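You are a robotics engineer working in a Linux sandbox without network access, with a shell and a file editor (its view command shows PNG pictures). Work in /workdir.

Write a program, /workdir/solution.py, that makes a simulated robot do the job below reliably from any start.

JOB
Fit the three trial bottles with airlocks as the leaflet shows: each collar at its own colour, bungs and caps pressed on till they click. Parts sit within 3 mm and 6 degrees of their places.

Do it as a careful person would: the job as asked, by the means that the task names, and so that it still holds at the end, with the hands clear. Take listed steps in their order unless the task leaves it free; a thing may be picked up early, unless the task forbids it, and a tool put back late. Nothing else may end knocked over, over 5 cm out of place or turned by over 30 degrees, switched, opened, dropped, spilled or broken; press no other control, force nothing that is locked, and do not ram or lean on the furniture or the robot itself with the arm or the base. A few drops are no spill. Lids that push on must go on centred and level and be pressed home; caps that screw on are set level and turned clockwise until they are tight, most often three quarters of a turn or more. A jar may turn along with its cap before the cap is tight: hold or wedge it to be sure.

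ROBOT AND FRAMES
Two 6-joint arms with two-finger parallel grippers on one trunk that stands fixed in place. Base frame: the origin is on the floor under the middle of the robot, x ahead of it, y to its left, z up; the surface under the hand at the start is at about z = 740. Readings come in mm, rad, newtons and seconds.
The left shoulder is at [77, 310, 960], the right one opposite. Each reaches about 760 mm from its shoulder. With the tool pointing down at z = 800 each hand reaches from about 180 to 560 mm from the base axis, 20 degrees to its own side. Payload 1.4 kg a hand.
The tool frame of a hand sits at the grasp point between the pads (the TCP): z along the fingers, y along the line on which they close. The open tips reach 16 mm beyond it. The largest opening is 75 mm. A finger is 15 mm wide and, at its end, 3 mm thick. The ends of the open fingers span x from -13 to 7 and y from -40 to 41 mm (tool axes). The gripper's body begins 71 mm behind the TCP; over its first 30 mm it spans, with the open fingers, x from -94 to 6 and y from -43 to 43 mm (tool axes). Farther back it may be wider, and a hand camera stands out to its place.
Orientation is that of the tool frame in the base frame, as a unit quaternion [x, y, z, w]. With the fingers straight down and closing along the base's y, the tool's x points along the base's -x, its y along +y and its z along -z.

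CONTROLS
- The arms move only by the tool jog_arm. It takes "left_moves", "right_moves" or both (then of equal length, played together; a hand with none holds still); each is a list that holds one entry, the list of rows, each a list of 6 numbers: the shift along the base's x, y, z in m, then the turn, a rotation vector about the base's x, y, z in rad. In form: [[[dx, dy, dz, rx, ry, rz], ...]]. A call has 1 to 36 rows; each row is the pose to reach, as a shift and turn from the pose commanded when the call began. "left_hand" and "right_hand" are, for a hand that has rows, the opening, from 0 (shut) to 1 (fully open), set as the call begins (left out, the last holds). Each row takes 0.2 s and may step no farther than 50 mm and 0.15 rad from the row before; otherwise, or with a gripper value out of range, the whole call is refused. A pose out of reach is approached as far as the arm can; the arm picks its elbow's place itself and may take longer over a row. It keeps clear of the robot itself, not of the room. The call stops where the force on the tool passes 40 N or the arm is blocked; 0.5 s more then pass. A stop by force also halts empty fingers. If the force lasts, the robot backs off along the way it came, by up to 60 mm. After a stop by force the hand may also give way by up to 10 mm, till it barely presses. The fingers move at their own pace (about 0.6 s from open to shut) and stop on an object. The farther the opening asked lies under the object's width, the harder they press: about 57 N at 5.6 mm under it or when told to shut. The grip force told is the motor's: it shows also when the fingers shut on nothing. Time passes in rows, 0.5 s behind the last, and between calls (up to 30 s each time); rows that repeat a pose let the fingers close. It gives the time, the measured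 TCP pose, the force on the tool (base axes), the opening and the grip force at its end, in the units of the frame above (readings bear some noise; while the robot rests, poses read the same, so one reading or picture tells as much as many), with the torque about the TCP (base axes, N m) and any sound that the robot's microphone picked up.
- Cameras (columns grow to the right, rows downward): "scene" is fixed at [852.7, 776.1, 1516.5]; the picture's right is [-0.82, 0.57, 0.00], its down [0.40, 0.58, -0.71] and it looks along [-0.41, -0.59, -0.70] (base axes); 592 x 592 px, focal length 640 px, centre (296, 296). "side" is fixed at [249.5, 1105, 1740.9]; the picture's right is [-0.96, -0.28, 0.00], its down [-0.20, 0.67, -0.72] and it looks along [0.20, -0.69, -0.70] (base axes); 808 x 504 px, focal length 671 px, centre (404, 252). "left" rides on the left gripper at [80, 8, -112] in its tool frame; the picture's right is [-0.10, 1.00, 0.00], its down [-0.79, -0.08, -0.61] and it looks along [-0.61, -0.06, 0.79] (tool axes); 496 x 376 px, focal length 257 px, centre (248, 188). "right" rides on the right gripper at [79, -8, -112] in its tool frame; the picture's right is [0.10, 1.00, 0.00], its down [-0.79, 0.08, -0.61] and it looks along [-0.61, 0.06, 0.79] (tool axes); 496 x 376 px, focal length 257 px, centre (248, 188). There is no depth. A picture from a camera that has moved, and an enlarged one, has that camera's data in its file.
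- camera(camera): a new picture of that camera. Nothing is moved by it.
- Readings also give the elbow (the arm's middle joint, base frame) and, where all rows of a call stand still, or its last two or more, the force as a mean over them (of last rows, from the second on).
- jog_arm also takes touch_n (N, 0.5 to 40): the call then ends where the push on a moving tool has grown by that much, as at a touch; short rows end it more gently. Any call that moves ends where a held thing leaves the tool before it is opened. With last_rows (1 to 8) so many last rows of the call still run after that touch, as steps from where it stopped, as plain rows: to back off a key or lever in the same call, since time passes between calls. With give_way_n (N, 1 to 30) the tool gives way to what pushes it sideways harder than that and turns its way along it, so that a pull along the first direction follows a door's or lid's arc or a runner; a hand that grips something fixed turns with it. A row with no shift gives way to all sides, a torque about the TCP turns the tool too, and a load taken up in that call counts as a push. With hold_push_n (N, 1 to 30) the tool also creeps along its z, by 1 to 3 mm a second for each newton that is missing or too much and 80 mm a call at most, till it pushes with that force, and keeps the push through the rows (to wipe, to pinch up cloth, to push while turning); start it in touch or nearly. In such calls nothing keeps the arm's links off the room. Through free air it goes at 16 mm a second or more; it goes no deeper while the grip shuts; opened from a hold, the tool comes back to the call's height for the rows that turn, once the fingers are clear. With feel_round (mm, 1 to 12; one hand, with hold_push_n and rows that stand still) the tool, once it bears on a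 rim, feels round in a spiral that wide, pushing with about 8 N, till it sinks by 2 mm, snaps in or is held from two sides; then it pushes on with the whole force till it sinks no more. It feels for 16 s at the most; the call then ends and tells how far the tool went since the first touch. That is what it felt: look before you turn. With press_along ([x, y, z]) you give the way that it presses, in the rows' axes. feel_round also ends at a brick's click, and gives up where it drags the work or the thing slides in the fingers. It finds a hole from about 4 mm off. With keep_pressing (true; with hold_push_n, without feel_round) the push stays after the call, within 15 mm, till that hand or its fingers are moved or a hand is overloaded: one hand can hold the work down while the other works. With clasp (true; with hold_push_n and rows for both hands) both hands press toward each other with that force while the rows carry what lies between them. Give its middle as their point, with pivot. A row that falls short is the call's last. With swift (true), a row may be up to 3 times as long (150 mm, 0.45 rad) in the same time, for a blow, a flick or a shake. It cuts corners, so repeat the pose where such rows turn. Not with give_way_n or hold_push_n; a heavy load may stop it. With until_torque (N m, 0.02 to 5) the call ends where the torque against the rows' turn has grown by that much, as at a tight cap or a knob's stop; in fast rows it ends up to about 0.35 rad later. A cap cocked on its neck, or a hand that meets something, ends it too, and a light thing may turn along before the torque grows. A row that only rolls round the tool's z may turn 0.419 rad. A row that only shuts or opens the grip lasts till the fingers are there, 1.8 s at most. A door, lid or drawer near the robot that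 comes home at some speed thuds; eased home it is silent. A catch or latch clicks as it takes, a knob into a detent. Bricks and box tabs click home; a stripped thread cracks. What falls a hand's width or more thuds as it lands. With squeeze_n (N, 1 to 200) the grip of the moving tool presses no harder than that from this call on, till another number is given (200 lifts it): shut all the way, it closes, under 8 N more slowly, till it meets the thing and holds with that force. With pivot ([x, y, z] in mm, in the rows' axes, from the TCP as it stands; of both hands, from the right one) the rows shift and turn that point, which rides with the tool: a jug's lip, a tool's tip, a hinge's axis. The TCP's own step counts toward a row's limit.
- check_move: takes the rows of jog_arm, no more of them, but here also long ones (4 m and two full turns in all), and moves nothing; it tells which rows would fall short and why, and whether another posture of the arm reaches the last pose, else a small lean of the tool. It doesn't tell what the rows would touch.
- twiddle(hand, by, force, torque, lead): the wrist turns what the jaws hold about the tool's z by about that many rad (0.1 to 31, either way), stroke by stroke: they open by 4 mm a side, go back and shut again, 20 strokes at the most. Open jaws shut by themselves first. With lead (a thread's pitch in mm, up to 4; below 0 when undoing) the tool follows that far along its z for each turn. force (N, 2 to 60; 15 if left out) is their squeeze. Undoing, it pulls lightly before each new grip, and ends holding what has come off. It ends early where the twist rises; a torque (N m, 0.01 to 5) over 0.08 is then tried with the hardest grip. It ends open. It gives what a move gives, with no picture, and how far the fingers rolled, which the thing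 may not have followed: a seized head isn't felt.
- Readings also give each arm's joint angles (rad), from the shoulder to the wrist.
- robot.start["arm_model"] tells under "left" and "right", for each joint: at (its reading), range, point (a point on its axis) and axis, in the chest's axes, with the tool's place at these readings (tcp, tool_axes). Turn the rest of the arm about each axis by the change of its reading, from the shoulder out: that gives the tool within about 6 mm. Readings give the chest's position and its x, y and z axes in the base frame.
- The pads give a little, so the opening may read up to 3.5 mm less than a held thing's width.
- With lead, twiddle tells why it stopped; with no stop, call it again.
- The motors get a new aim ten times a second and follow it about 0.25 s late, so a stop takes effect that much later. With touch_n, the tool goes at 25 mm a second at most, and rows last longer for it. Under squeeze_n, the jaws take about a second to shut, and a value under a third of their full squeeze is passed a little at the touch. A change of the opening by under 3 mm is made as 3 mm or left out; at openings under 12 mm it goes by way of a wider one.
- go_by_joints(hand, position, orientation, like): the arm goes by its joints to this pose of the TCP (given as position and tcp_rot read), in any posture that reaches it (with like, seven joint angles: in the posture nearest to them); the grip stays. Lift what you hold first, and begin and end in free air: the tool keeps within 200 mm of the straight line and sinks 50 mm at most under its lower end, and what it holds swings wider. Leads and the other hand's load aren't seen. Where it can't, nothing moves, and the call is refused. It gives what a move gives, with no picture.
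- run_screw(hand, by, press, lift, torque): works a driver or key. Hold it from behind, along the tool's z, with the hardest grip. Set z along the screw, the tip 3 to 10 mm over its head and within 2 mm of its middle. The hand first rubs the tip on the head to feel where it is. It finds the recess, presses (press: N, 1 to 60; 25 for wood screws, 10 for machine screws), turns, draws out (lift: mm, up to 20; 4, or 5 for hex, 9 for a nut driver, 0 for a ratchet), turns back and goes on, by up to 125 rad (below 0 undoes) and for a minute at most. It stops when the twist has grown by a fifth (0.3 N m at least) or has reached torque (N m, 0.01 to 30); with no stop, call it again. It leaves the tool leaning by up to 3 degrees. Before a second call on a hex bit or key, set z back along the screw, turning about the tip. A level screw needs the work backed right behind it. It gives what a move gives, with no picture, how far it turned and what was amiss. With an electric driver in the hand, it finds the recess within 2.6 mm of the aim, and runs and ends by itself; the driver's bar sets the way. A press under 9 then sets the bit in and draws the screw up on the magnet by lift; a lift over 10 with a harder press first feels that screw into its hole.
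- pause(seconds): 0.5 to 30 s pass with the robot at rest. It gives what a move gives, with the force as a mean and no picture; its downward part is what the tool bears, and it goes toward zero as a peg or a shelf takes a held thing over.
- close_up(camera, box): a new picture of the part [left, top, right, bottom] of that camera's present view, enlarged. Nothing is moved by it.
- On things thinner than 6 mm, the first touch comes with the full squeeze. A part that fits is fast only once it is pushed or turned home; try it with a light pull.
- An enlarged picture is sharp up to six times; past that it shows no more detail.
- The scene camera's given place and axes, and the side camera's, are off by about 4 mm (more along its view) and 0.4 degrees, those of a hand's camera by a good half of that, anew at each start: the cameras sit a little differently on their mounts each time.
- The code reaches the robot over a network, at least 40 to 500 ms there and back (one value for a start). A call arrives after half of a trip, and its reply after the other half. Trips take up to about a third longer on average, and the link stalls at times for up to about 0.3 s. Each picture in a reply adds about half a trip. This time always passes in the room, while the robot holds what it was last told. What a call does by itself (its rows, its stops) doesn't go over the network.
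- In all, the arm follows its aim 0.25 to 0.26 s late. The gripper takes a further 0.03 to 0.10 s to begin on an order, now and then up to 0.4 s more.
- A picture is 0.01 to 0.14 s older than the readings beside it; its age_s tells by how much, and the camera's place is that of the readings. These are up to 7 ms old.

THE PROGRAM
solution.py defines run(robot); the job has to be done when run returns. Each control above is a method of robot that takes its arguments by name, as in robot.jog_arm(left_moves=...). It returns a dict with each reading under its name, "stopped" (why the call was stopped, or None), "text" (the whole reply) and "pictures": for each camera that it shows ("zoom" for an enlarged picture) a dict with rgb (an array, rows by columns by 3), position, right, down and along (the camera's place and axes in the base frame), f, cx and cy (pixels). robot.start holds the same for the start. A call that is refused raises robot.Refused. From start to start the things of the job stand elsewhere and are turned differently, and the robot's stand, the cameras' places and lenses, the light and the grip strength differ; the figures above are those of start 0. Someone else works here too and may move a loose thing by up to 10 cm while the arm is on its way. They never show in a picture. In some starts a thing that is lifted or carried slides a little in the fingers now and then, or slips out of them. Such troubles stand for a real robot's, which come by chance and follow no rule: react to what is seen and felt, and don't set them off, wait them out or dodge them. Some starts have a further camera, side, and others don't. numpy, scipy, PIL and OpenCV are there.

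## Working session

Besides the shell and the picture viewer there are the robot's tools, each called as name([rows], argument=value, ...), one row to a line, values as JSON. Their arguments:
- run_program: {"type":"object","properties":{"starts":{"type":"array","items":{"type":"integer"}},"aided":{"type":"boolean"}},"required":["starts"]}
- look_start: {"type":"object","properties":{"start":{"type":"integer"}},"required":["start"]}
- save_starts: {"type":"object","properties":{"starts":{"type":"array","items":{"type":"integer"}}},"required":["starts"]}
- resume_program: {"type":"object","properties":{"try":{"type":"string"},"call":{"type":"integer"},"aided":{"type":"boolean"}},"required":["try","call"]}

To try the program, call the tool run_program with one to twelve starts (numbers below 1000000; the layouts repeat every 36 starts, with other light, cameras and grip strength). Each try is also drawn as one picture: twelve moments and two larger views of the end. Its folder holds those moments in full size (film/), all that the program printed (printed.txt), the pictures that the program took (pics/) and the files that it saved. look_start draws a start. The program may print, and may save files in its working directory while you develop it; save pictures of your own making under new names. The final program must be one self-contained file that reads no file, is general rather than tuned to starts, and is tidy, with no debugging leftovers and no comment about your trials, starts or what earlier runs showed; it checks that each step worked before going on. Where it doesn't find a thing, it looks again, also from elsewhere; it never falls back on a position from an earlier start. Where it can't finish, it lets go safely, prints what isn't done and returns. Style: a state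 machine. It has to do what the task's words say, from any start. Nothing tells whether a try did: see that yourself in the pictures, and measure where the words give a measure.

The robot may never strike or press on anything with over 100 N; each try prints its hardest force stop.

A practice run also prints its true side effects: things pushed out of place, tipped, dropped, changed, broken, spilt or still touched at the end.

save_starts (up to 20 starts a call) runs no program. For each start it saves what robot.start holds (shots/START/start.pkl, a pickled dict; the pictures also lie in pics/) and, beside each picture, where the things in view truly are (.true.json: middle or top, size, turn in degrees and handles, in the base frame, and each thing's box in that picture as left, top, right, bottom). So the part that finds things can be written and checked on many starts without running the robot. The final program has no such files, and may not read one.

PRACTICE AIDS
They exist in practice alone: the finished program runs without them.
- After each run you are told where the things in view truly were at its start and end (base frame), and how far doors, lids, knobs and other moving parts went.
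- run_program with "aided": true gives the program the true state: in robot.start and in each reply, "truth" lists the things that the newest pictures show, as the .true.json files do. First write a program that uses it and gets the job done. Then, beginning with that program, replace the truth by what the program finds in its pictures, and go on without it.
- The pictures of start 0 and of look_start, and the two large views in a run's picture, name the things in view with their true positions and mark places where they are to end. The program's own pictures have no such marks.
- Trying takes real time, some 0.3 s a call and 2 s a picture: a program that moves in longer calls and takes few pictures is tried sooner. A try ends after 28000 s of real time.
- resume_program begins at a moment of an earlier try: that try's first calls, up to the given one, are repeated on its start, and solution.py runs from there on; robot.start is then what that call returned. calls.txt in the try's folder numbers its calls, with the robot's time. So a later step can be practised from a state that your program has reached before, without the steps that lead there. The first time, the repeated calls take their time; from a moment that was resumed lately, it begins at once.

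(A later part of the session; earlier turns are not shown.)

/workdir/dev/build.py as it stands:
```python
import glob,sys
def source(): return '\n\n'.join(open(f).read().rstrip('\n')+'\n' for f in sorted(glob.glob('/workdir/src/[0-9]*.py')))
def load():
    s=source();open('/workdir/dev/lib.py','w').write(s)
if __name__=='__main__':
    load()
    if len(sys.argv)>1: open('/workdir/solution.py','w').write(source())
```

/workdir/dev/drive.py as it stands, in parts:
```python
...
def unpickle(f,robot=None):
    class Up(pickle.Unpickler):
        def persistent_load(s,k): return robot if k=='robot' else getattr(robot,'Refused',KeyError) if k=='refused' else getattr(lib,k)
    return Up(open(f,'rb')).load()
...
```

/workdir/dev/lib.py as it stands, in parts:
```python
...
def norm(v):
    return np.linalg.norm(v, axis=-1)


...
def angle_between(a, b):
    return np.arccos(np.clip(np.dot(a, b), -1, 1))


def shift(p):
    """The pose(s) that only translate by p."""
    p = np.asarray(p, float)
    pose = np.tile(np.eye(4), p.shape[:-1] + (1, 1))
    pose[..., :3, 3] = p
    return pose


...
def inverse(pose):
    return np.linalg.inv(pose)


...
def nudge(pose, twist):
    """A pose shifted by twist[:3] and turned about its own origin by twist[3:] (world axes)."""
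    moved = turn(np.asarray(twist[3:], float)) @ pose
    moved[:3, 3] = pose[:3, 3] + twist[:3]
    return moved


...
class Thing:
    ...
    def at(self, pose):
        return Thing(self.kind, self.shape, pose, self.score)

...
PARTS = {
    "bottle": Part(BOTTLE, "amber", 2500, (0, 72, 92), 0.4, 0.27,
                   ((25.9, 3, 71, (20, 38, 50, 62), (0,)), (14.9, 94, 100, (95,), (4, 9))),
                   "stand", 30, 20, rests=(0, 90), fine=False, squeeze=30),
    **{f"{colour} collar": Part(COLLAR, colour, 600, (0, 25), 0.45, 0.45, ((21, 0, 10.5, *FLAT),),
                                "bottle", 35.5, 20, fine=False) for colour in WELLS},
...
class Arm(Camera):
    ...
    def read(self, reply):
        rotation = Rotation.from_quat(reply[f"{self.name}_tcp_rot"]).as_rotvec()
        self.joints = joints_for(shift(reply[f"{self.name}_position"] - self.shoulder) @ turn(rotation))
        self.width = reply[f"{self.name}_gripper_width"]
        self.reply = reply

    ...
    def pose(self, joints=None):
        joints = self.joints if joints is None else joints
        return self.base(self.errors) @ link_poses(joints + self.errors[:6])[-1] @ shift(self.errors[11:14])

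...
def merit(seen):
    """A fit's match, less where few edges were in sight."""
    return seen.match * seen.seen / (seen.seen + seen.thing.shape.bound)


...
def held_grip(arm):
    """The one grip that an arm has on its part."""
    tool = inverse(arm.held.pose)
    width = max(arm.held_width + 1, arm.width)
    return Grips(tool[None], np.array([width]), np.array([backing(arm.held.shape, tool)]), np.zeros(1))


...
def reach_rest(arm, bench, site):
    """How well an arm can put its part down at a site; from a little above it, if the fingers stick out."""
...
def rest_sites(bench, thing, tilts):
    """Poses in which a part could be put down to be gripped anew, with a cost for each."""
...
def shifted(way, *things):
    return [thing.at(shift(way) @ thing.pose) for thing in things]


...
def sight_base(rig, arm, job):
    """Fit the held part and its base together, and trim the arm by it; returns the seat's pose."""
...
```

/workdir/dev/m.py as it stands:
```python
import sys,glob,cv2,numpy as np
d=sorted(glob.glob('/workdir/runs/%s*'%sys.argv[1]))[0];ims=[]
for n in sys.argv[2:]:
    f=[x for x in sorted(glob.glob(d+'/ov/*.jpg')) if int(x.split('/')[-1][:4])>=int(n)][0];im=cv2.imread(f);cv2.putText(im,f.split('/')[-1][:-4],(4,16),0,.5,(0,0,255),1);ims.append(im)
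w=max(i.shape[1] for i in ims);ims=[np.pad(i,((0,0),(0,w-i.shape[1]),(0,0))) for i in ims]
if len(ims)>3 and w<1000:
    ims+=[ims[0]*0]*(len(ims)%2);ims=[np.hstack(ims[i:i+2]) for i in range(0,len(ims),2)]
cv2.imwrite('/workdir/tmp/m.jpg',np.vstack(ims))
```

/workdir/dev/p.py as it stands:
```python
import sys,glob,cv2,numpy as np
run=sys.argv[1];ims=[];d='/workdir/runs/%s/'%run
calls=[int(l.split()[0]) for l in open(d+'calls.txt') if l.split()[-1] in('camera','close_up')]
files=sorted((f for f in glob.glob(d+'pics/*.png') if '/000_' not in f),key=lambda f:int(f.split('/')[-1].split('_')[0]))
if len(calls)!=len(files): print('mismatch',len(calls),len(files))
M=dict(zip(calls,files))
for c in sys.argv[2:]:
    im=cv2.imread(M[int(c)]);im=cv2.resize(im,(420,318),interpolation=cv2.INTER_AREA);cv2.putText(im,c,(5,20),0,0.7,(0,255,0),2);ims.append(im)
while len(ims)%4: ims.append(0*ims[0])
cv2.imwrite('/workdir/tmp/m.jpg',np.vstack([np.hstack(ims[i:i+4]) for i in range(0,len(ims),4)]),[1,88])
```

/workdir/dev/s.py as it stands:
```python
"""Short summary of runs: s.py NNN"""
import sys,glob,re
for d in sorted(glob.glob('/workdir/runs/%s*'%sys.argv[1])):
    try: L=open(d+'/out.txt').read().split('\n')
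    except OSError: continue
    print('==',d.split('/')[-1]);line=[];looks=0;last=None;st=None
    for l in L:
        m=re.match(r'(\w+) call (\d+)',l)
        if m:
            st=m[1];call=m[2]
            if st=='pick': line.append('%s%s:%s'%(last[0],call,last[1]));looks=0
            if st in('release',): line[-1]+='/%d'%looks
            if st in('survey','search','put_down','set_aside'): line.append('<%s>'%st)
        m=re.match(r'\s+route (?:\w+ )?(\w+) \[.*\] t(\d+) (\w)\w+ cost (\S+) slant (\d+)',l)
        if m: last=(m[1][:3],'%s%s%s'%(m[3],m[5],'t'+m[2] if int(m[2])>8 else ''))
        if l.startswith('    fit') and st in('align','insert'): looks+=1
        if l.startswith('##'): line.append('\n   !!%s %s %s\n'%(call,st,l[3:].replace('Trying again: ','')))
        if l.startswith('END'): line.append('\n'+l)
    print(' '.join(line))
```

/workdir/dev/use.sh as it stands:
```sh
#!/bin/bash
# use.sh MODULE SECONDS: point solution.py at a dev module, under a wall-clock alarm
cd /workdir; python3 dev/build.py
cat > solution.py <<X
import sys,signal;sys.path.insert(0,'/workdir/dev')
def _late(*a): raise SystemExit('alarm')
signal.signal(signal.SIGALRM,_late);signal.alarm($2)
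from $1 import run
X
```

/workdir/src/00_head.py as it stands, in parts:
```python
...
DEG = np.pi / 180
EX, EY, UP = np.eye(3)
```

View /workdir/tmp/m.jpg

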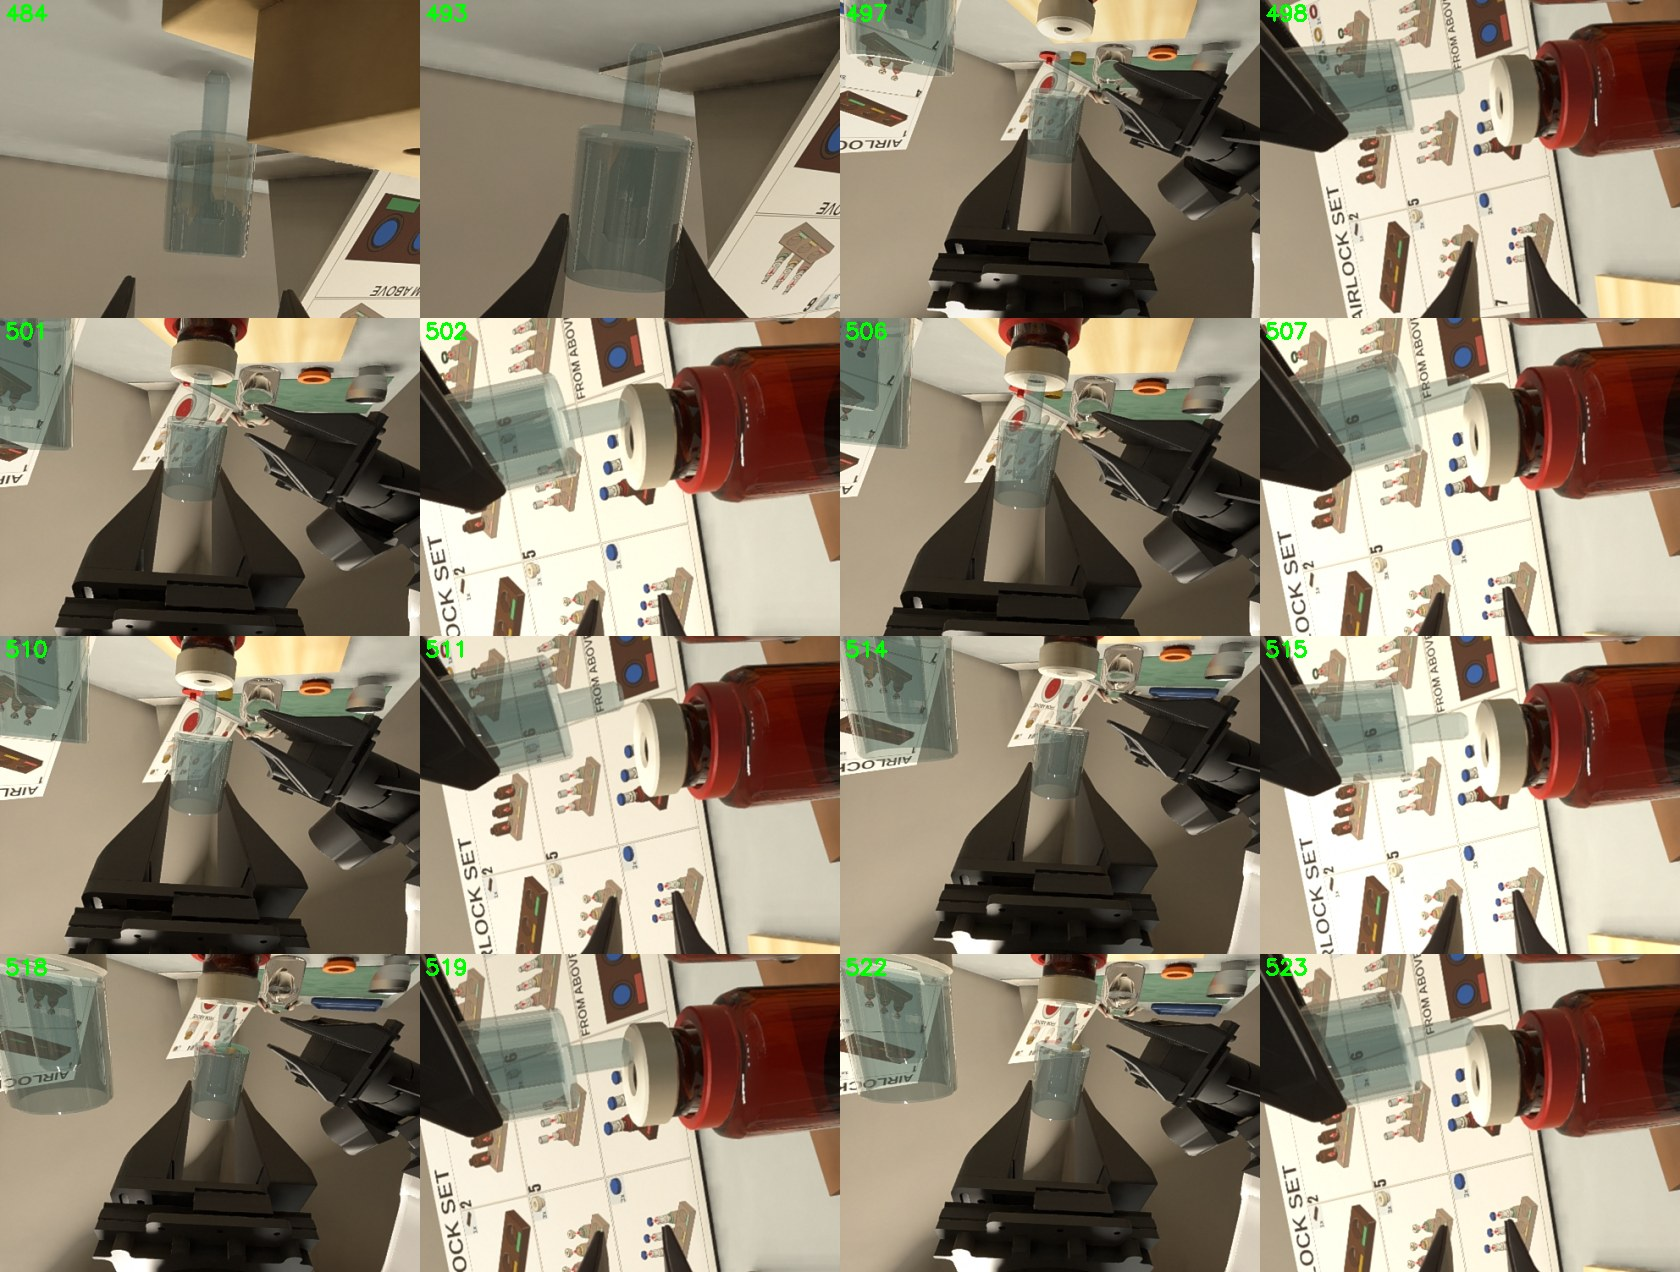

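```bash
cd /workdir/dev; python3 p.py 043_start79 525 526 528 529 532 533 536 537 539 540 544 545; ./use.sh drive 3300; echo '{"verbose":["insert","press","pick","release"],"until":12}' > ../tmp/cfg.json
```

```text
(no output)
```

View /workdir/tmp/m.jpg

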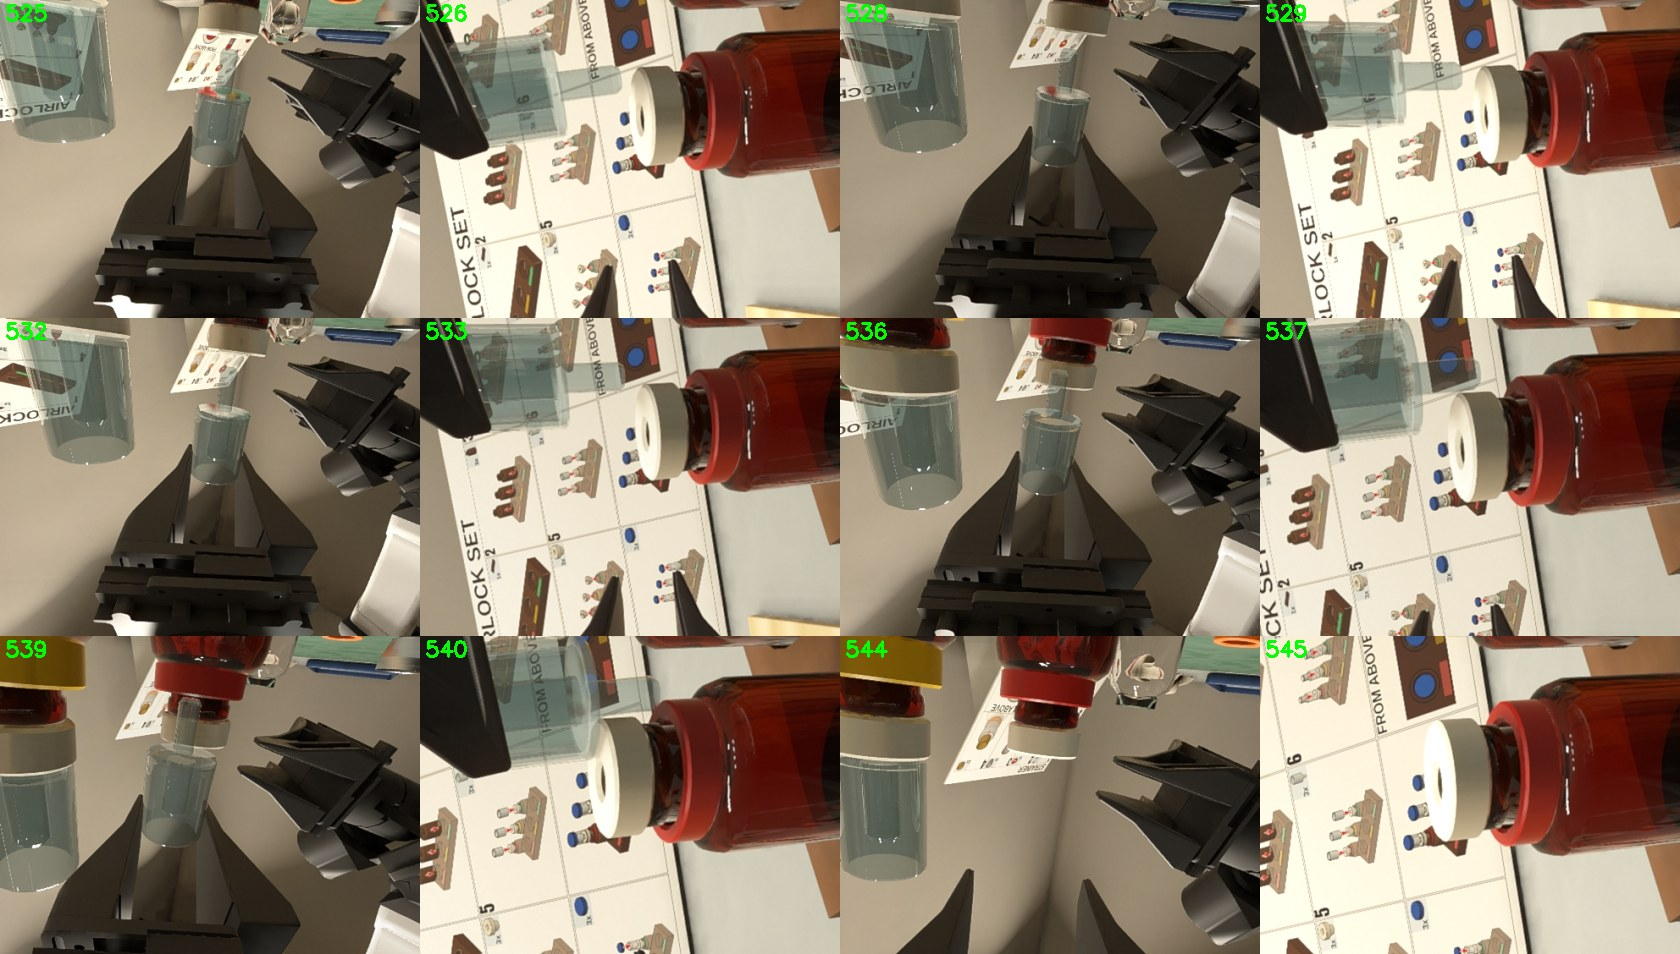

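run_program(starts=[79], aided=true)

```text
start 79: the program ran to its end; ended at 825 s after 501 calls; force stops 0; side effects: none; picture: runs/044_start79/film.png
truly, at the start (base frame, mm): trial bottle stand middle [473.0, 154.0, 755.0], turned -78.0 degrees; amber bottle middle [613.0, 531.0, 800.0], turned -95.0 degrees; red collar middle [532.0, 464.0, 755.0], turned -4.0 degrees; airlock body middle [515.0, -179.0, 781.0], turned -145.0 degrees; airlock bell middle [449.0, -17.0, 763.0], turned 164.0 degrees; amber bottle middle [648.0, 450.0, 800.0], turned 104.0 degrees; yellow collar middle [514.0, 377.0, 755.0], turned -95.0 degrees; airlock body middle [667.0, -225.0, 771.0], turned 88.0 degrees; airlock bell middle [445.0, -129.0, 763.0], turned 156.0 degrees; amber bottle middle [623.0, 341.0, 800.0], turned -140.0 degrees; green collar middle [541.0, 551.0, 755.0], turned -126.0 degrees; airlock body middle [677.0, -178.0, 771.0], turned 177.0 degrees; airlock bell middle [654.0, -31.0, 753.0], turned -172.0 degrees; bung middle [429.0, 536.0, 763.0], turned 90.0 degrees; airlock cap middle [359.0, -55.0, 745.0], turned -34.0 degrees; bung middle [442.0, 464.0, 763.0], turned -95.0 degrees
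truly, at the end (base frame, mm): trial bottle stand middle [473.0, 154.0, 755.0], turned -78.0 degrees; amber bottle middle [460.0, 236.0, 800.0], turned -129.0 degrees; red collar middle [461.0, 236.0, 835.0], turned -22.0 degrees; airlock body middle [495.0, 72.0, 872.0], turned -120.0 degrees; airlock bell middle [449.0, -17.0, 763.0], turned 164.0 degrees; amber bottle middle [495.0, 72.0, 800.0], turned 82.0 degrees; yellow collar middle [477.0, 154.0, 835.0], turned -113.0 degrees; airlock body middle [476.0, 153.0, 872.0], turned 85.0 degrees; airlock bell middle [445.0, -129.0, 763.0], turned 156.0 degrees; amber bottle middle [476.0, 154.0, 800.0], turned -158.0 degrees; green collar middle [496.0, 72.0, 835.0], turned -171.0 degrees; airlock body middle [544.0, 244.0, 756.0], turned 126.0 degrees; airlock bell middle [654.0, -31.0, 753.0], turned -172.0 degrees; bung middle [460.0, 236.0, 850.0], turned 41.0 degrees; airlock cap middle [359.0, -55.0, 745.0], turned -34.0 degrees; bung middle [476.0, 154.0, 850.0], turned -128.0 degrees
Trying again: the body is upside down.
Trying again: the body sits badly in the grip.
Trying again: the body sits badly in the grip.
Trying again: the body sits badly in the grip.
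Trying again: the body sits badly in the grip.
Trying again: the body sits badly in the grip.
Trying again: the body sits badly in the grip.
Trying again: the body sits badly in the grip.
Trying again: the body sits badly in the grip.
Trying again: the body sits badly in the grip.
Trying again: the body sits badly in the grip.
Trying again: the body sits badly in the grip.
Not done: the body at the red label.
Not done: the bell at the red label.
Not done: the bell at the yellow label.
Not done: the bell at the green label.
Not done: the cap at the red label.
Not done: the cap at the yellow label.
Not done: the cap at the green label.
```

```bash
cd /workdir/dev; python3 s.py 044; grep -n "route body" ../runs/044_start79/out.txt | tail -4; tail -100 ../runs/044_start79/out.txt | grep -v "^    jog" | cut -c1-220 | head -70; ls ../runs/044_start79/ov | tail -32 | grep jpg
```

```text
== 044_start79
<survey> bot79:l35/5 bot111:l45/4 bot140:l45/11 col192:l11/4 col221:l0/4 col249:l23/4 bun279:l11/3 bun315:l11/4 bun353:l23/3 bod390:r45/9 bod437:r54/4 bod471:r65 
   !!481 align the body is upside down.
 <set_aside> 
   !!484 carry the body sits badly in the grip.
 <set_aside> 
   !!485 carry the body sits badly in the grip.
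 <set_aside> 
   !!486 carry the body sits badly in the grip.
 <set_aside> 
   !!487 carry the body sits badly in the grip.
 <set_aside> 
   !!488 carry the body sits badly in the grip.
 <set_aside> 
   !!489 carry the body sits badly in the grip.
 <set_aside> 
   !!490 carry the body sits badly in the grip.
 <set_aside> 
   !!491 carry the body sits badly in the grip.
 <set_aside> 
   !!492 carry the body sits badly in the grip.
 <set_aside> 
   !!493 carry the body sits badly in the grip.
 <set_aside> 
   !!494 carry the body sits badly in the grip.
 
   !!495 finish Not done: the body at the red label.
 
   !!495 finish Not done: the bell at the red label.
 
   !!495 finish Not done: the bell at the yellow label.
 
   !!495 finish Not done: the bell at the green label.
 
   !!495 finish Not done: the cap at the red label.
 
   !!495 finish Not done: the cap at the yellow label.
 
   !!495 finish Not done: the cap at the green label.
 
END fitted 11 hitches 12 real=781 cpu=176
340:    route body [ 672.5 -229.7  771.5] t0 right cost 7.3 slant 54 tilt 54 back 73 trim [0. 0. 0.] -> ('body', 'yellow')
343:    route body [ 672.5 -229.7  771.5] t0 right cost 7.9 slant 54 tilt 54 back 73 trim [-1.8 -3.9  0.4] -> ('body', 'yellow')
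371:    route body [ 683.3 -183.1  771.5] t0 right cost 11.0 slant 64 tilt 65 back 58 trim [0. 0. 0.] -> ('body', 'red')
374:    route body [ 683.3 -183.1  771.5] t0 right cost 11.4 slant 65 tilt 65 back 58 trim [-4.8 -5.6 -0.4] -> ('body', 'red')
carry call 444 t=722 real=670 cpu=148
    regard 445 body d [-0.2  0.4 -2.  -0.8 -0.3  1.1]
watch call 447 t=729 real=677 cpu=148
align call 448 t=734 real=680 cpu=148
    regard 451 body d [-0.4  1.   3.8 -0.1 -3.5  0.1]
    fit 451 v3 body m0.49/1184 bung m0.57/2113 rel [ 1.4  0.6 41.2] 2.8deg base [ 1.2 -0.1 -1.4] ERR [-0.8  0.3  2.5] tilt 2
    fit 454 v2 body m0.52/1040 bung m0.54/1551 rel [-0.4 -0.4 28.3] 0.8deg base [-0.6 -0.9  0.9] ERR [-0.7  0.6  0.6] tilt 1
insert call 454 t=740 real=692 cpu=154
    fit 457 v2 body m0.48/965 bung m0.50/1603 rel [ 0.3 -0.3 14.1] 1.0deg base [ 0.3  0.5 -0.1] ERR [-0.   0.6  1.4] tilt 1
    fit 460 v2 body m0.55/931 bung m0.42/1574 rel [1.2 0.  3.7] 1.2deg base [ 1.2  1.2 -0.5] ERR [0. 1. 2.] tilt 1
release call 460 t=747 real=704 cpu=157
check call 463 t=754 real=712 cpu=157
    fit 466 v3 body m0.45/1693 bung m0.40/2155 rel [ 0.4 -0.5  0.2] 1.7deg base [-0.9  2.9  1.2] ERR [0.1 0.1 0.5] tilt 0
choose call 466 t=754 real=714 cpu=159
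    route body [ 683.3 -183.1  771.5] t0 right cost 11.0 slant 64 tilt 65 back 58 trim [0. 0. 0.] -> ('body', 'red')
approach call 466 t=754 real=714 cpu=159
    fit 471 v2 body m0.46/1390 d [ 4.8  5.6  0.5  0.3 -0.9  1.4]
    route body [ 683.3 -183.1  771.5] t0 right cost 11.4 slant 65 tilt 65 back 58 trim [-4.8 -5.6 -0.4] -> ('body', 'red')
pick call 471 t=766 real=720 cpu=160
carry call 477 t=777 real=726 cpu=160
    regard 478 body d [ 0.9  0.7 -3.3 -0.4 -0.6  0.8]
watch call 480 t=784 real=731 cpu=160
align call 481 t=788 real=734 cpu=160
    fit 484 v3 body m0.20/1401 bung m0.57/1815 rel [-3.1  0.1 36.4] 0.5deg base [-0.7 -3.6  1.6] ERR [ 2.8  3.  -0.3] tilt 2
## Trying again: the body is upside down.
recover call 484 t=788 real=737 cpu=162
set_aside call 484 t=788 real=737 cpu=162
carry call 484 t=788 real=737 cpu=162
    regard 485 body d [-0.8  0.5  1.3  0.2 -0.1 -0.5]
## Trying again: the body sits badly in the grip.
recover call 485 t=788 real=739 cpu=163
set_aside call 485 t=788 real=739 cpu=163
carry call 485 t=788 real=740 cpu=164
    regard 486 body d [ 0.9 -0.  -4.8 -0.2  0.2  0.3]
## Trying again: the body sits badly in the grip.
recover call 486 t=788 real=742 cpu=164
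set_aside call 486 t=788 real=742 cpu=164
carry call 486 t=788 real=743 cpu=165
    regard 487 body d [ 1.  -0.1 -1.1 -0.1 -0.5  0.2]
## Trying again: the body sits badly in the grip.
recover call 487 t=788 real=744 cpu=166
set_aside call 487 t=788 real=744 cpu=166
carry call 487 t=788 real=745 cpu=166
    regard 488 body d [0. 0. 0. 0. 0. 0.]
## Trying again: the body sits badly in the grip.
recover call 488 t=788 real=747 cpu=167
set_aside call 488 t=788 real=747 cpu=167
carry call 488 t=788 real=748 cpu=168
    regard 489 body d [ 0.2 -0.1 -0.1 -0.1 -0.2  0.3]
## Trying again: the body sits badly in the grip.
recover call 489 t=788 real=750 cpu=168
set_aside call 489 t=788 real=750 cpu=168
carry call 489 t=788 real=751 cpu=169
    regard 490 body d [0. 0. 0. 0. 0. 0.]
## Trying again: the body sits badly in the grip.
recover call 490 t=788 real=752 cpu=170
set_aside call 490 t=788 real=752 cpu=170
carry call 490 t=788 real=753 cpu=171
    regard 491 body d [-0.  -0.2  0.1 -0.1 -0.1  0.1]
## Trying again: the body sits badly in the grip.
recover call 491 t=788 real=755 cpu=171
set_aside call 491 t=788 real=755 cpu=171
carry call 491 t=788 real=756 cpu=172
    regard 492 body d [0. 0. 0. 0. 0. 0.]
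## Trying again: the body sits badly in the grip.
recover call 492 t=788 real=757 cpu=172
set_aside call 492 t=788 real=757 cpu=172
carry call 492 t=788 real=758 cpu=173
    regard 493 body d [ 0.1  0.   0.   0.   0.  -0.1]
## Trying again: the body sits badly in the grip.
0454_align_body.jpg
0457_insert_body.jpg
0460_insert_body.jpg
0466_check_body.jpg
0471_approach_body.jpg
0478_regard.jpg
0484_align_body.jpg
0485_regard.jpg
0486_regard.jpg
0487_regard.jpg
0488_regard.jpg
0489_regard.jpg
0490_regard.jpg
0491_regard.jpg
0492_regard.jpg
0493_regard.jpg
0494_regard.jpg
0495_regard.jpg
```

```bash
cd /workdir/dev; python3 m.py 044_start79 478 484 485; cat t_flip3.py | head -50; cat t_close.py | head -70; sed -n 120,140p drive.py
```

```text
from drive import *
import glob
for pat in('approach','align','insert'):
  R=[]
  for f in sorted(glob.glob('/workdir/runs/03[3-9]*/ov/*_%s_bell.pkl'%pat)):
    th,F,V,O=unpickle(f);t=F[0].thing
    if merit(F[0])<0.45: continue
    R.append((mouth_sign(t,V,list(O)),merit(F[0]),f.split('/')[3],f.split('/')[-1][:4],t.axis[2]))
  R.sort();print(pat,len(R),np.percentile([r[0] for r in R],[25,50,75]).round(2).tolist());[print('  %.2f %.2f %s %s %.1f'%r) for r in R[:4]+[r for r in R[4:] if r[4]<0.8]]
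from drive import *
import glob,collections
S=collections.defaultdict(list);t0=time.process_time()
for f in sorted(sum((glob.glob('/workdir/runs/%s*/ov/*_approach_*.pkl'%r) for r in sys.argv[1:]),[])):
    th,F,V,O=unpickle(f);t=th[0];old=F[0];n=look_closely(t,V,O,t.place[2])
    d=n.thing.place-old.thing.place;k=t.kind.split()[-1];S[k].append((merit(old),merit(n)))
    if norm(d)>3 or angle_between(n.thing.axis,old.thing.axis)>7*DEG or merit(n)<PARTS[t.kind].there+.03:
        print(f.split('/')[3][:12],f.split('/')[-1][:4],k,'v%d'%len(V),'old %.2f'%merit(old),old.thing.place-t.place,'new %.2f'%merit(n),n.thing.place-t.place,'%.0fdeg'%(angle_between(n.thing.axis,old.thing.axis)/DEG))
for k,v in S.items(): v=np.array(v);print(k,len(v),np.percentile(v[:,0],[0,10,50,90]).round(2).tolist(),np.percentile(v[:,1],[0,10,50,90]).round(2).tolist())
print(time.process_time()-t0)
        for u in v.outline(t,1.5,list(others)+[x for x in things if x is not t])[1]:
            u=slacked(v,u);p=((u-c)/s@A.T+half)*k
            cv2.circle(im,(int(p[0]),int(p[1])),1,[(0,255,0),(255,0,255),(0,255,255)][i%3],-1)
    return im[...,::-1]
```

View /workdir/tmp/m.jpg

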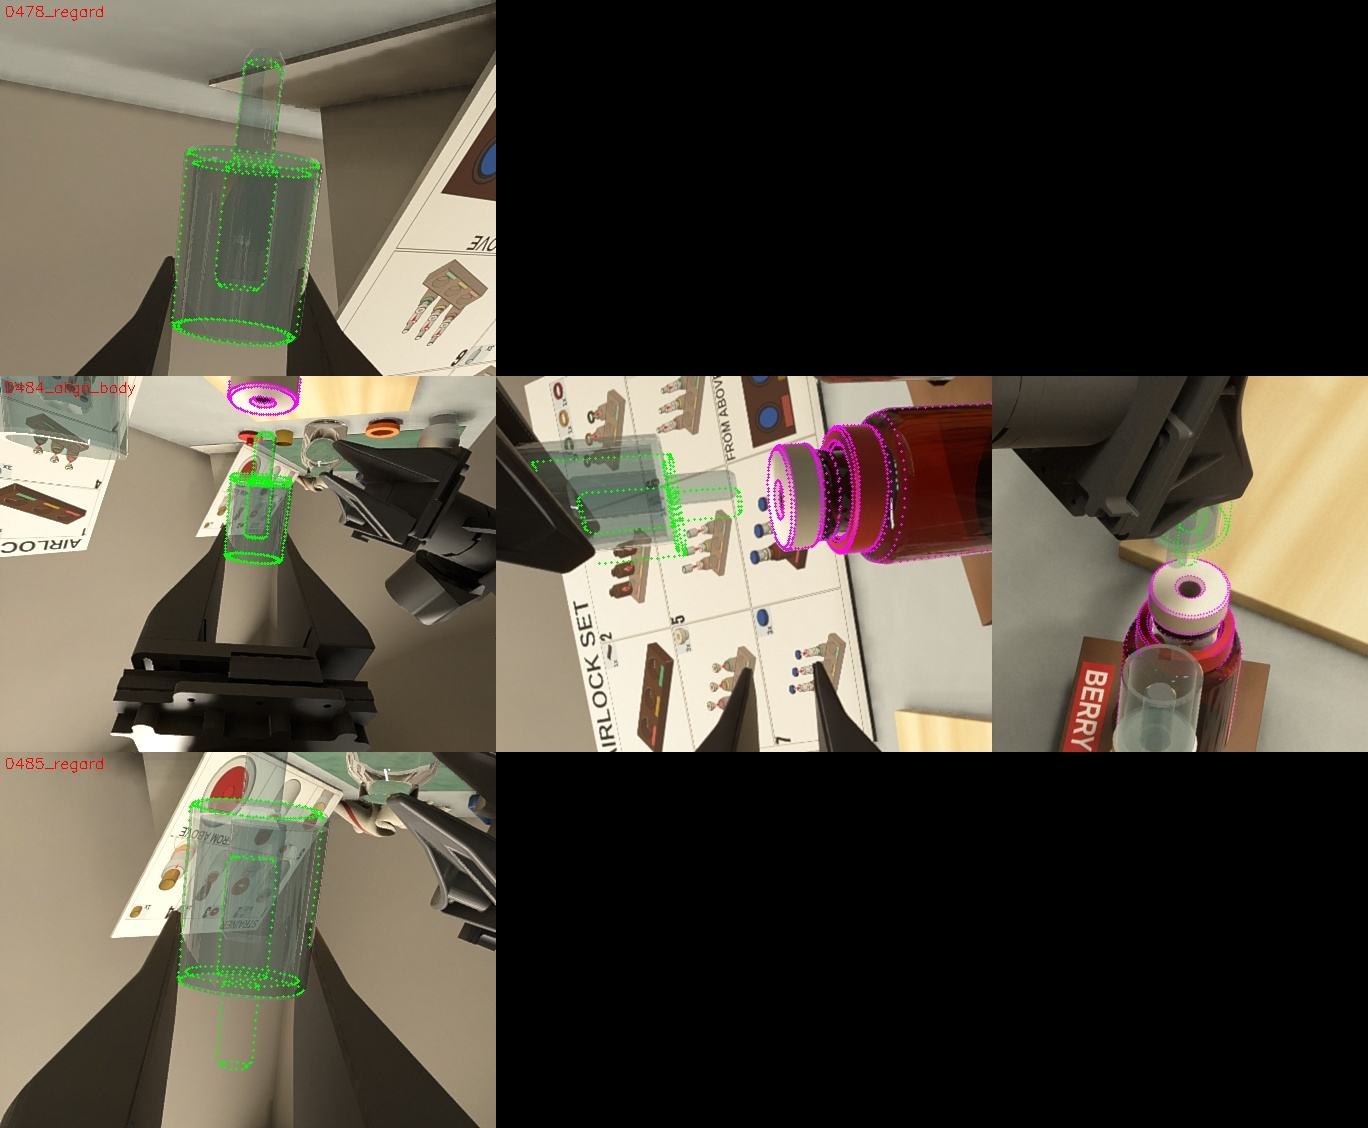

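```bash
cd /workdir/dev; cat > t_x.py <<'X'
from t_far import *
job=unpickle('/workdir/runs/044_start79/ck/0487_recover.pkl')[0];B=job.bench;arm=job.arm;part=PARTS['body']
print(arm.held.pose.round(2),arm.width,arm.held_width,held_grip(arm))
sites=list(rest_sites(B,arm.held,part.rests+part.tilts));print(len(sites))
for tilt in (0,65,90,180):
    S=[s for s,_ in sites if abs(angle_between(s[:3,2],UP)/DEG-tilt)<1]
    print(tilt,len(S),np.sort([reach_rest(arm,B,s).ranks[0] for s in S])[:5])
print(job.rest)
# tint pictures
import json
ims=[]
calls=[int(l.split()[0]) for l in open('/workdir/runs/043_start79/calls.txt') if l.split()[-1] in('camera','close_up')]
files=sorted((f for f in glob.glob('/workdir/runs/043_start79/pics/*.png') if '/000_' not in f),key=lambda f:int(f.split('/')[-1].split('_')[0]))
M=dict(zip(calls,files));print(open(M[498][:-3]+'json').read())
for c in (497,498,519,499):
    rgb=cv2.imread(M[c])[...,::-1].astype(np.float32);rgb=cv2.resize(cv2.GaussianBlur(rgb,(0,0),1),(420,318),interpolation=cv2.INTER_AREA);r,g,b=cv2.split(rgb);R,G,Bl=cv2.split(np.log(rgb+4))
    row=[rgb[...,::-1]]+[np.dstack([x]*3) for x in (128+600*(1.5*G-R-0.5*Bl),128+5*(1.5*g-r-0.5*b),160+4*(g-r))]
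    ims.append(np.hstack(row).clip(0,255).astype(np.uint8))
cv2.imwrite('/workdir/tmp/m.jpg',np.vstack(ims))
X
python3 t_x.py
```

```text
[[-0.4  0.2  0.9  6.5]
 [-0.5 -0.9  0.   0.3]
 [ 0.8 -0.5  0.5 -0.2]
 [ 0.   0.   0.   1. ]] 31.3 31.3 Grips(tools=array([[[-0.4, -0.5,  0.8,  2.8],
        [ 0.2, -0.9, -0.4, -1.3],
        [ 0.9,  0. ,  0.5, -5.8],
        [ 0. ,  0. ,  0. ,  1. ]]]), widths=array([32.3]), backs=array([78.2]), costs=array([0.]))
234
0 9 [inf inf inf inf inf]
65 72 [1825.4    inf    inf    inf    inf]
90 144 [1050.7 1050.7 1120.6 1120.6 1238.3]
180 9 [197.5 551.5   inf   inf   inf]
[[  0.    0.    1.  477.3]
 [  0.    1.    0.  414.2]
 [ -1.    0.    0.  765.6]
 [  0.    0.    0.    1. ]]
{"position": [306.2, 312.7, 915.8], "right": [-0.2591, 0.1145, -0.959], "down": [0.0289, 0.9934, 0.1108], "along": [0.9654, 0.001, -0.2607], "f": 464.2, "cx": 286.0, "cy": 339.8, "age_s": 0.041}
```

View /workdir/tmp/m.jpg

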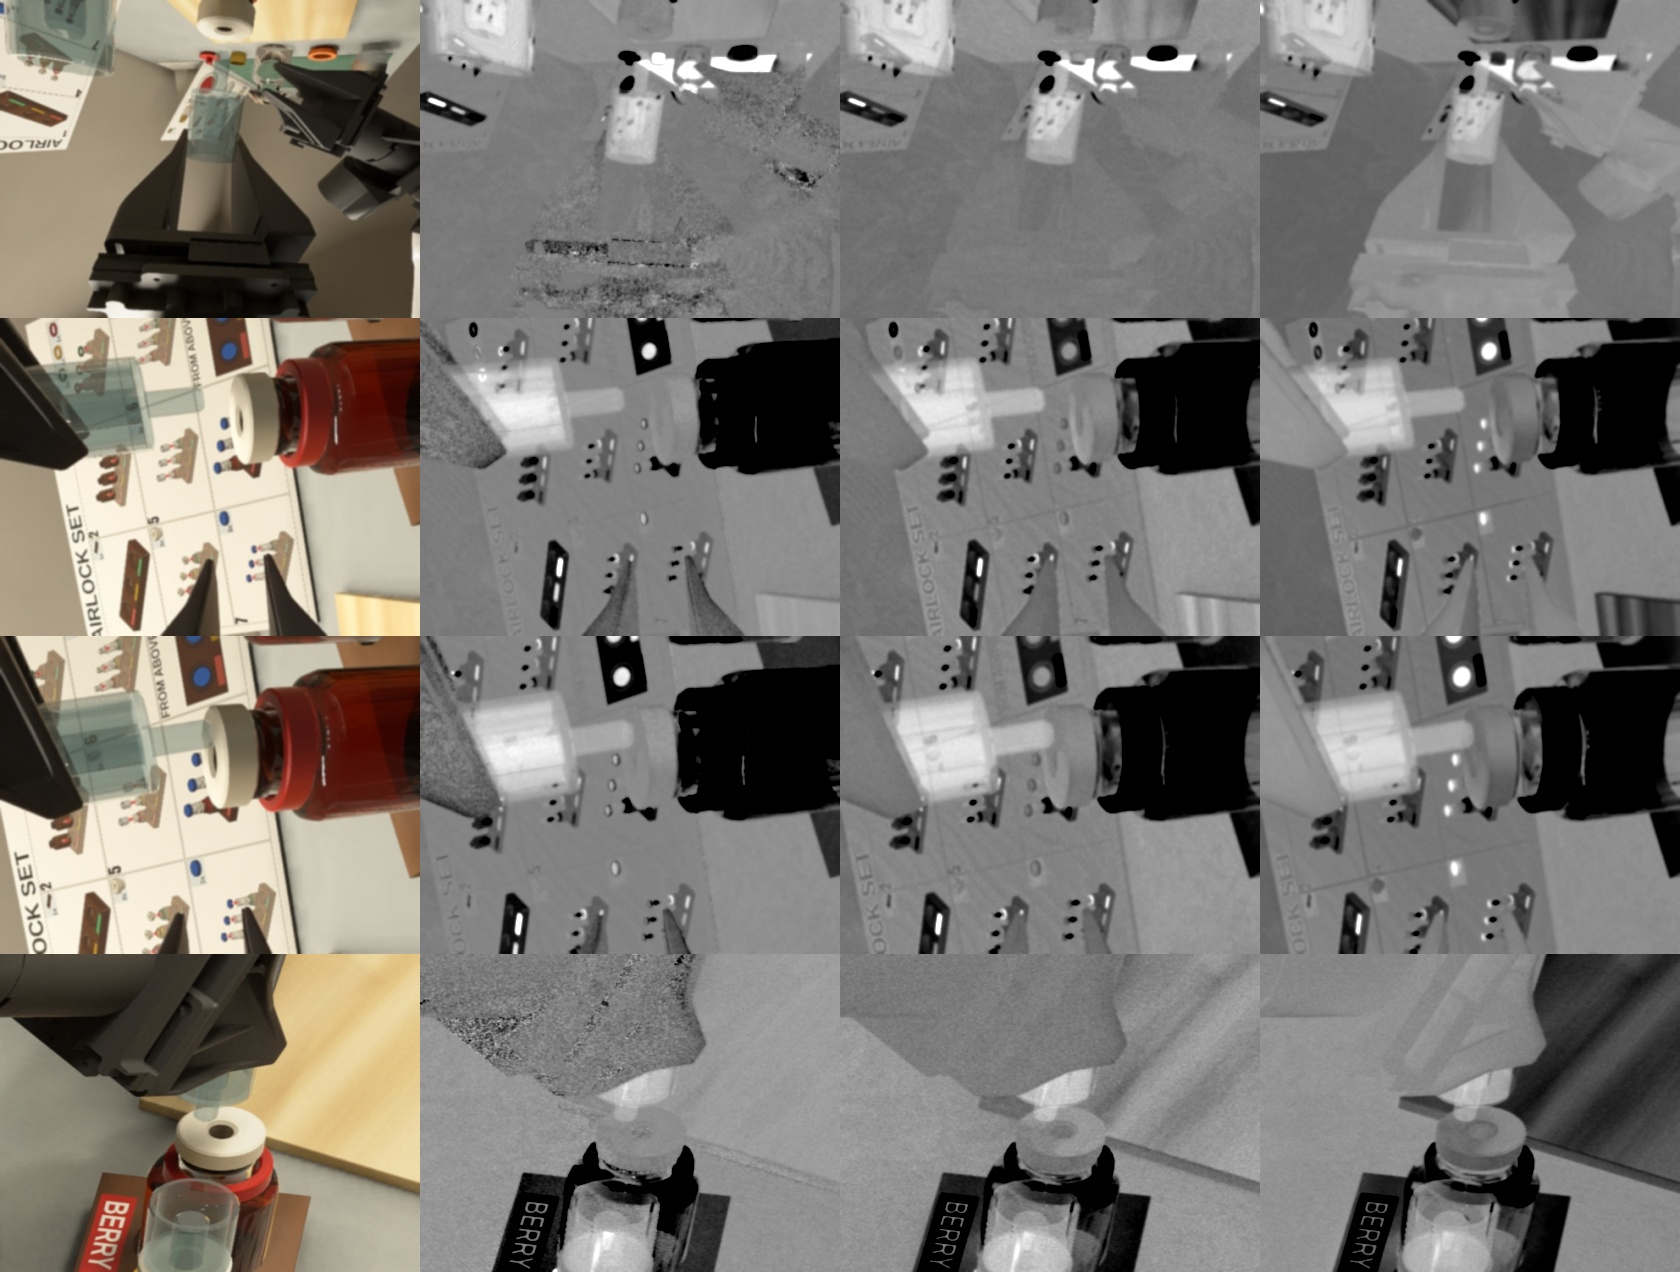

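```bash
cd /workdir/dev; cat > t_body.py <<'X'
"""Perturbed re-runs of logged body sightings."""
from drive import *
import glob,types
class FA:
    def __init__(s,tool,load,width): s.tool=tool;s.held=load.at(inverse(tool)@load.pose);s.trim=np.zeros(3);s.width=s.held_width=width
    def pose(s): return s.tool
    def load(s): return s.held.at(s.tool@s.held.pose)
def tool_of(V,load):
    f=[t for t in V[0].screens if t.kind=='finger'];g=min((f[:4],f[4:]),key=lambda g:norm(g[0].place-load.place))
    p=g[0].pose.copy();p[:3,3]=(g[0].place+g[3].place)/2;return p,norm(g[0].place-g[3].place)
def cases(kind,runs,pats=('align','insert')):
    return sorted(f for r in runs for p in pats for f in glob.glob('/workdir/runs/%s*/ov/*_%s_%s.pkl'%(r,p,kind)))
def trial(f,rng,sig=4.,keep=None):
    th,F,V,O=unpickle(f);T=pickle.load(open(f[:-3]+'tru','rb'))
    load,base=F[0].thing,F[1].thing
    if not all(T): return
    true=np.array(T[0]['centre'])-T[1]['centre']
    tool,w=tool_of(V,load);d=rng.normal(0,sig,3).clip(-8,8);e=rng.normal(0,[1.2,0,1.2])
    arm=FA(tool,load.at(nudge(load.pose,np.r_[tool[:3,:3]@e,rng.normal(0,1.5*DEG)*tool[:3,1]])),w)
    O=shifted(base.place-th[1].place+d,*O);base=shifted(d,base)[0]
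    for v in V[1:]:
        v.pose=shift(d*rng.uniform(0,1))@v.pose
    got=[];fb=lib.fit_on_base
    lib.footing=lambda b,j:(base,O);lib.views_of_seat=lambda *a:V
    def hook(*a): got.append(fb(*a));return got[-1]
    lib.fit_on_base=hook
    B=types.SimpleNamespace(seat_on=lambda p,j:p,seat=lambda *j:base.pose);h=''
    try: lib.sight_base(types.SimpleNamespace(bench=B),arm,(load.kind,'red'))
    except Hitch as x: h=str(x)
    lib.fit_on_base=fb;a,b=got[-1]
    if keep is not None: keep+=[got[-1],V,O]
    return a.thing.place-b.thing.place-true,merit(a),merit(b),len(V),h,F[0].thing.place-F[1].thing.place-true
def bench(name,files,sig=4.):
    R=[];t0=time.process_time()
    for i,f in enumerate(files):
        r=trial(f,np.random.default_rng(i),sig)
        if r is None: continue
        R.append(r)
        if norm(r[0][:2])>3 or r[4]: print('   ',f.split('/')[3][:12],f.split('/')[-1][:4],r[0],'m %.2f %.2f v%d'%r[1:4],r[4],'was',r[5])
    E=np.array([r[0] for r in R]);x=norm(E[:,:2])
    print(name,len(R),'xy',np.percentile(x,[50,90,97]).round(2).tolist(),'>3:',(x>3).sum(),'z %.2f+-%.2f'%(E[:,2].mean(),E[:,2].std()),'merit',np.percentile([r[1] for r in R],[0,5,50]).round(2).tolist(),'%.0fs'%(time.process_time()-t0),flush=True)
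if __name__=='__main__':
    fs=cases('body',['040','041','042','044']);print(len(fs))
    bench('base',fs[::2]+fs[-1:]*3)
X
timeout 570 python3 t_body.py
```

```text
245
    041_start58 0443 [ 3.3  2.4 -0.9] m 0.32 0.46 v2  was [ 3.3  2.6 -1. ]
    044_start79 0484 [ 4.9  7.3 -0.7] m 0.31 0.56 v3 the body is upside down was [ 2.8  3.  -0.3]
    044_start79 0484 [ 6.2  6.8 -0.6] m 0.31 0.56 v3 the body is upside down was [ 2.8  3.  -0.3]
    044_start79 0484 [ 6.1  6.9 -0.9] m 0.31 0.52 v3 the body is upside down was [ 2.8  3.  -0.3]
    044_start79 0484 [ 7.   9.6 -1. ] m 0.29 0.53 v3  was [ 2.8  3.  -0.3]
base 86 xy [0.81, 1.66, 8.96] >3: 5 z 0.86+-1.07 merit [0.23, 0.26, 0.36] 280s
```

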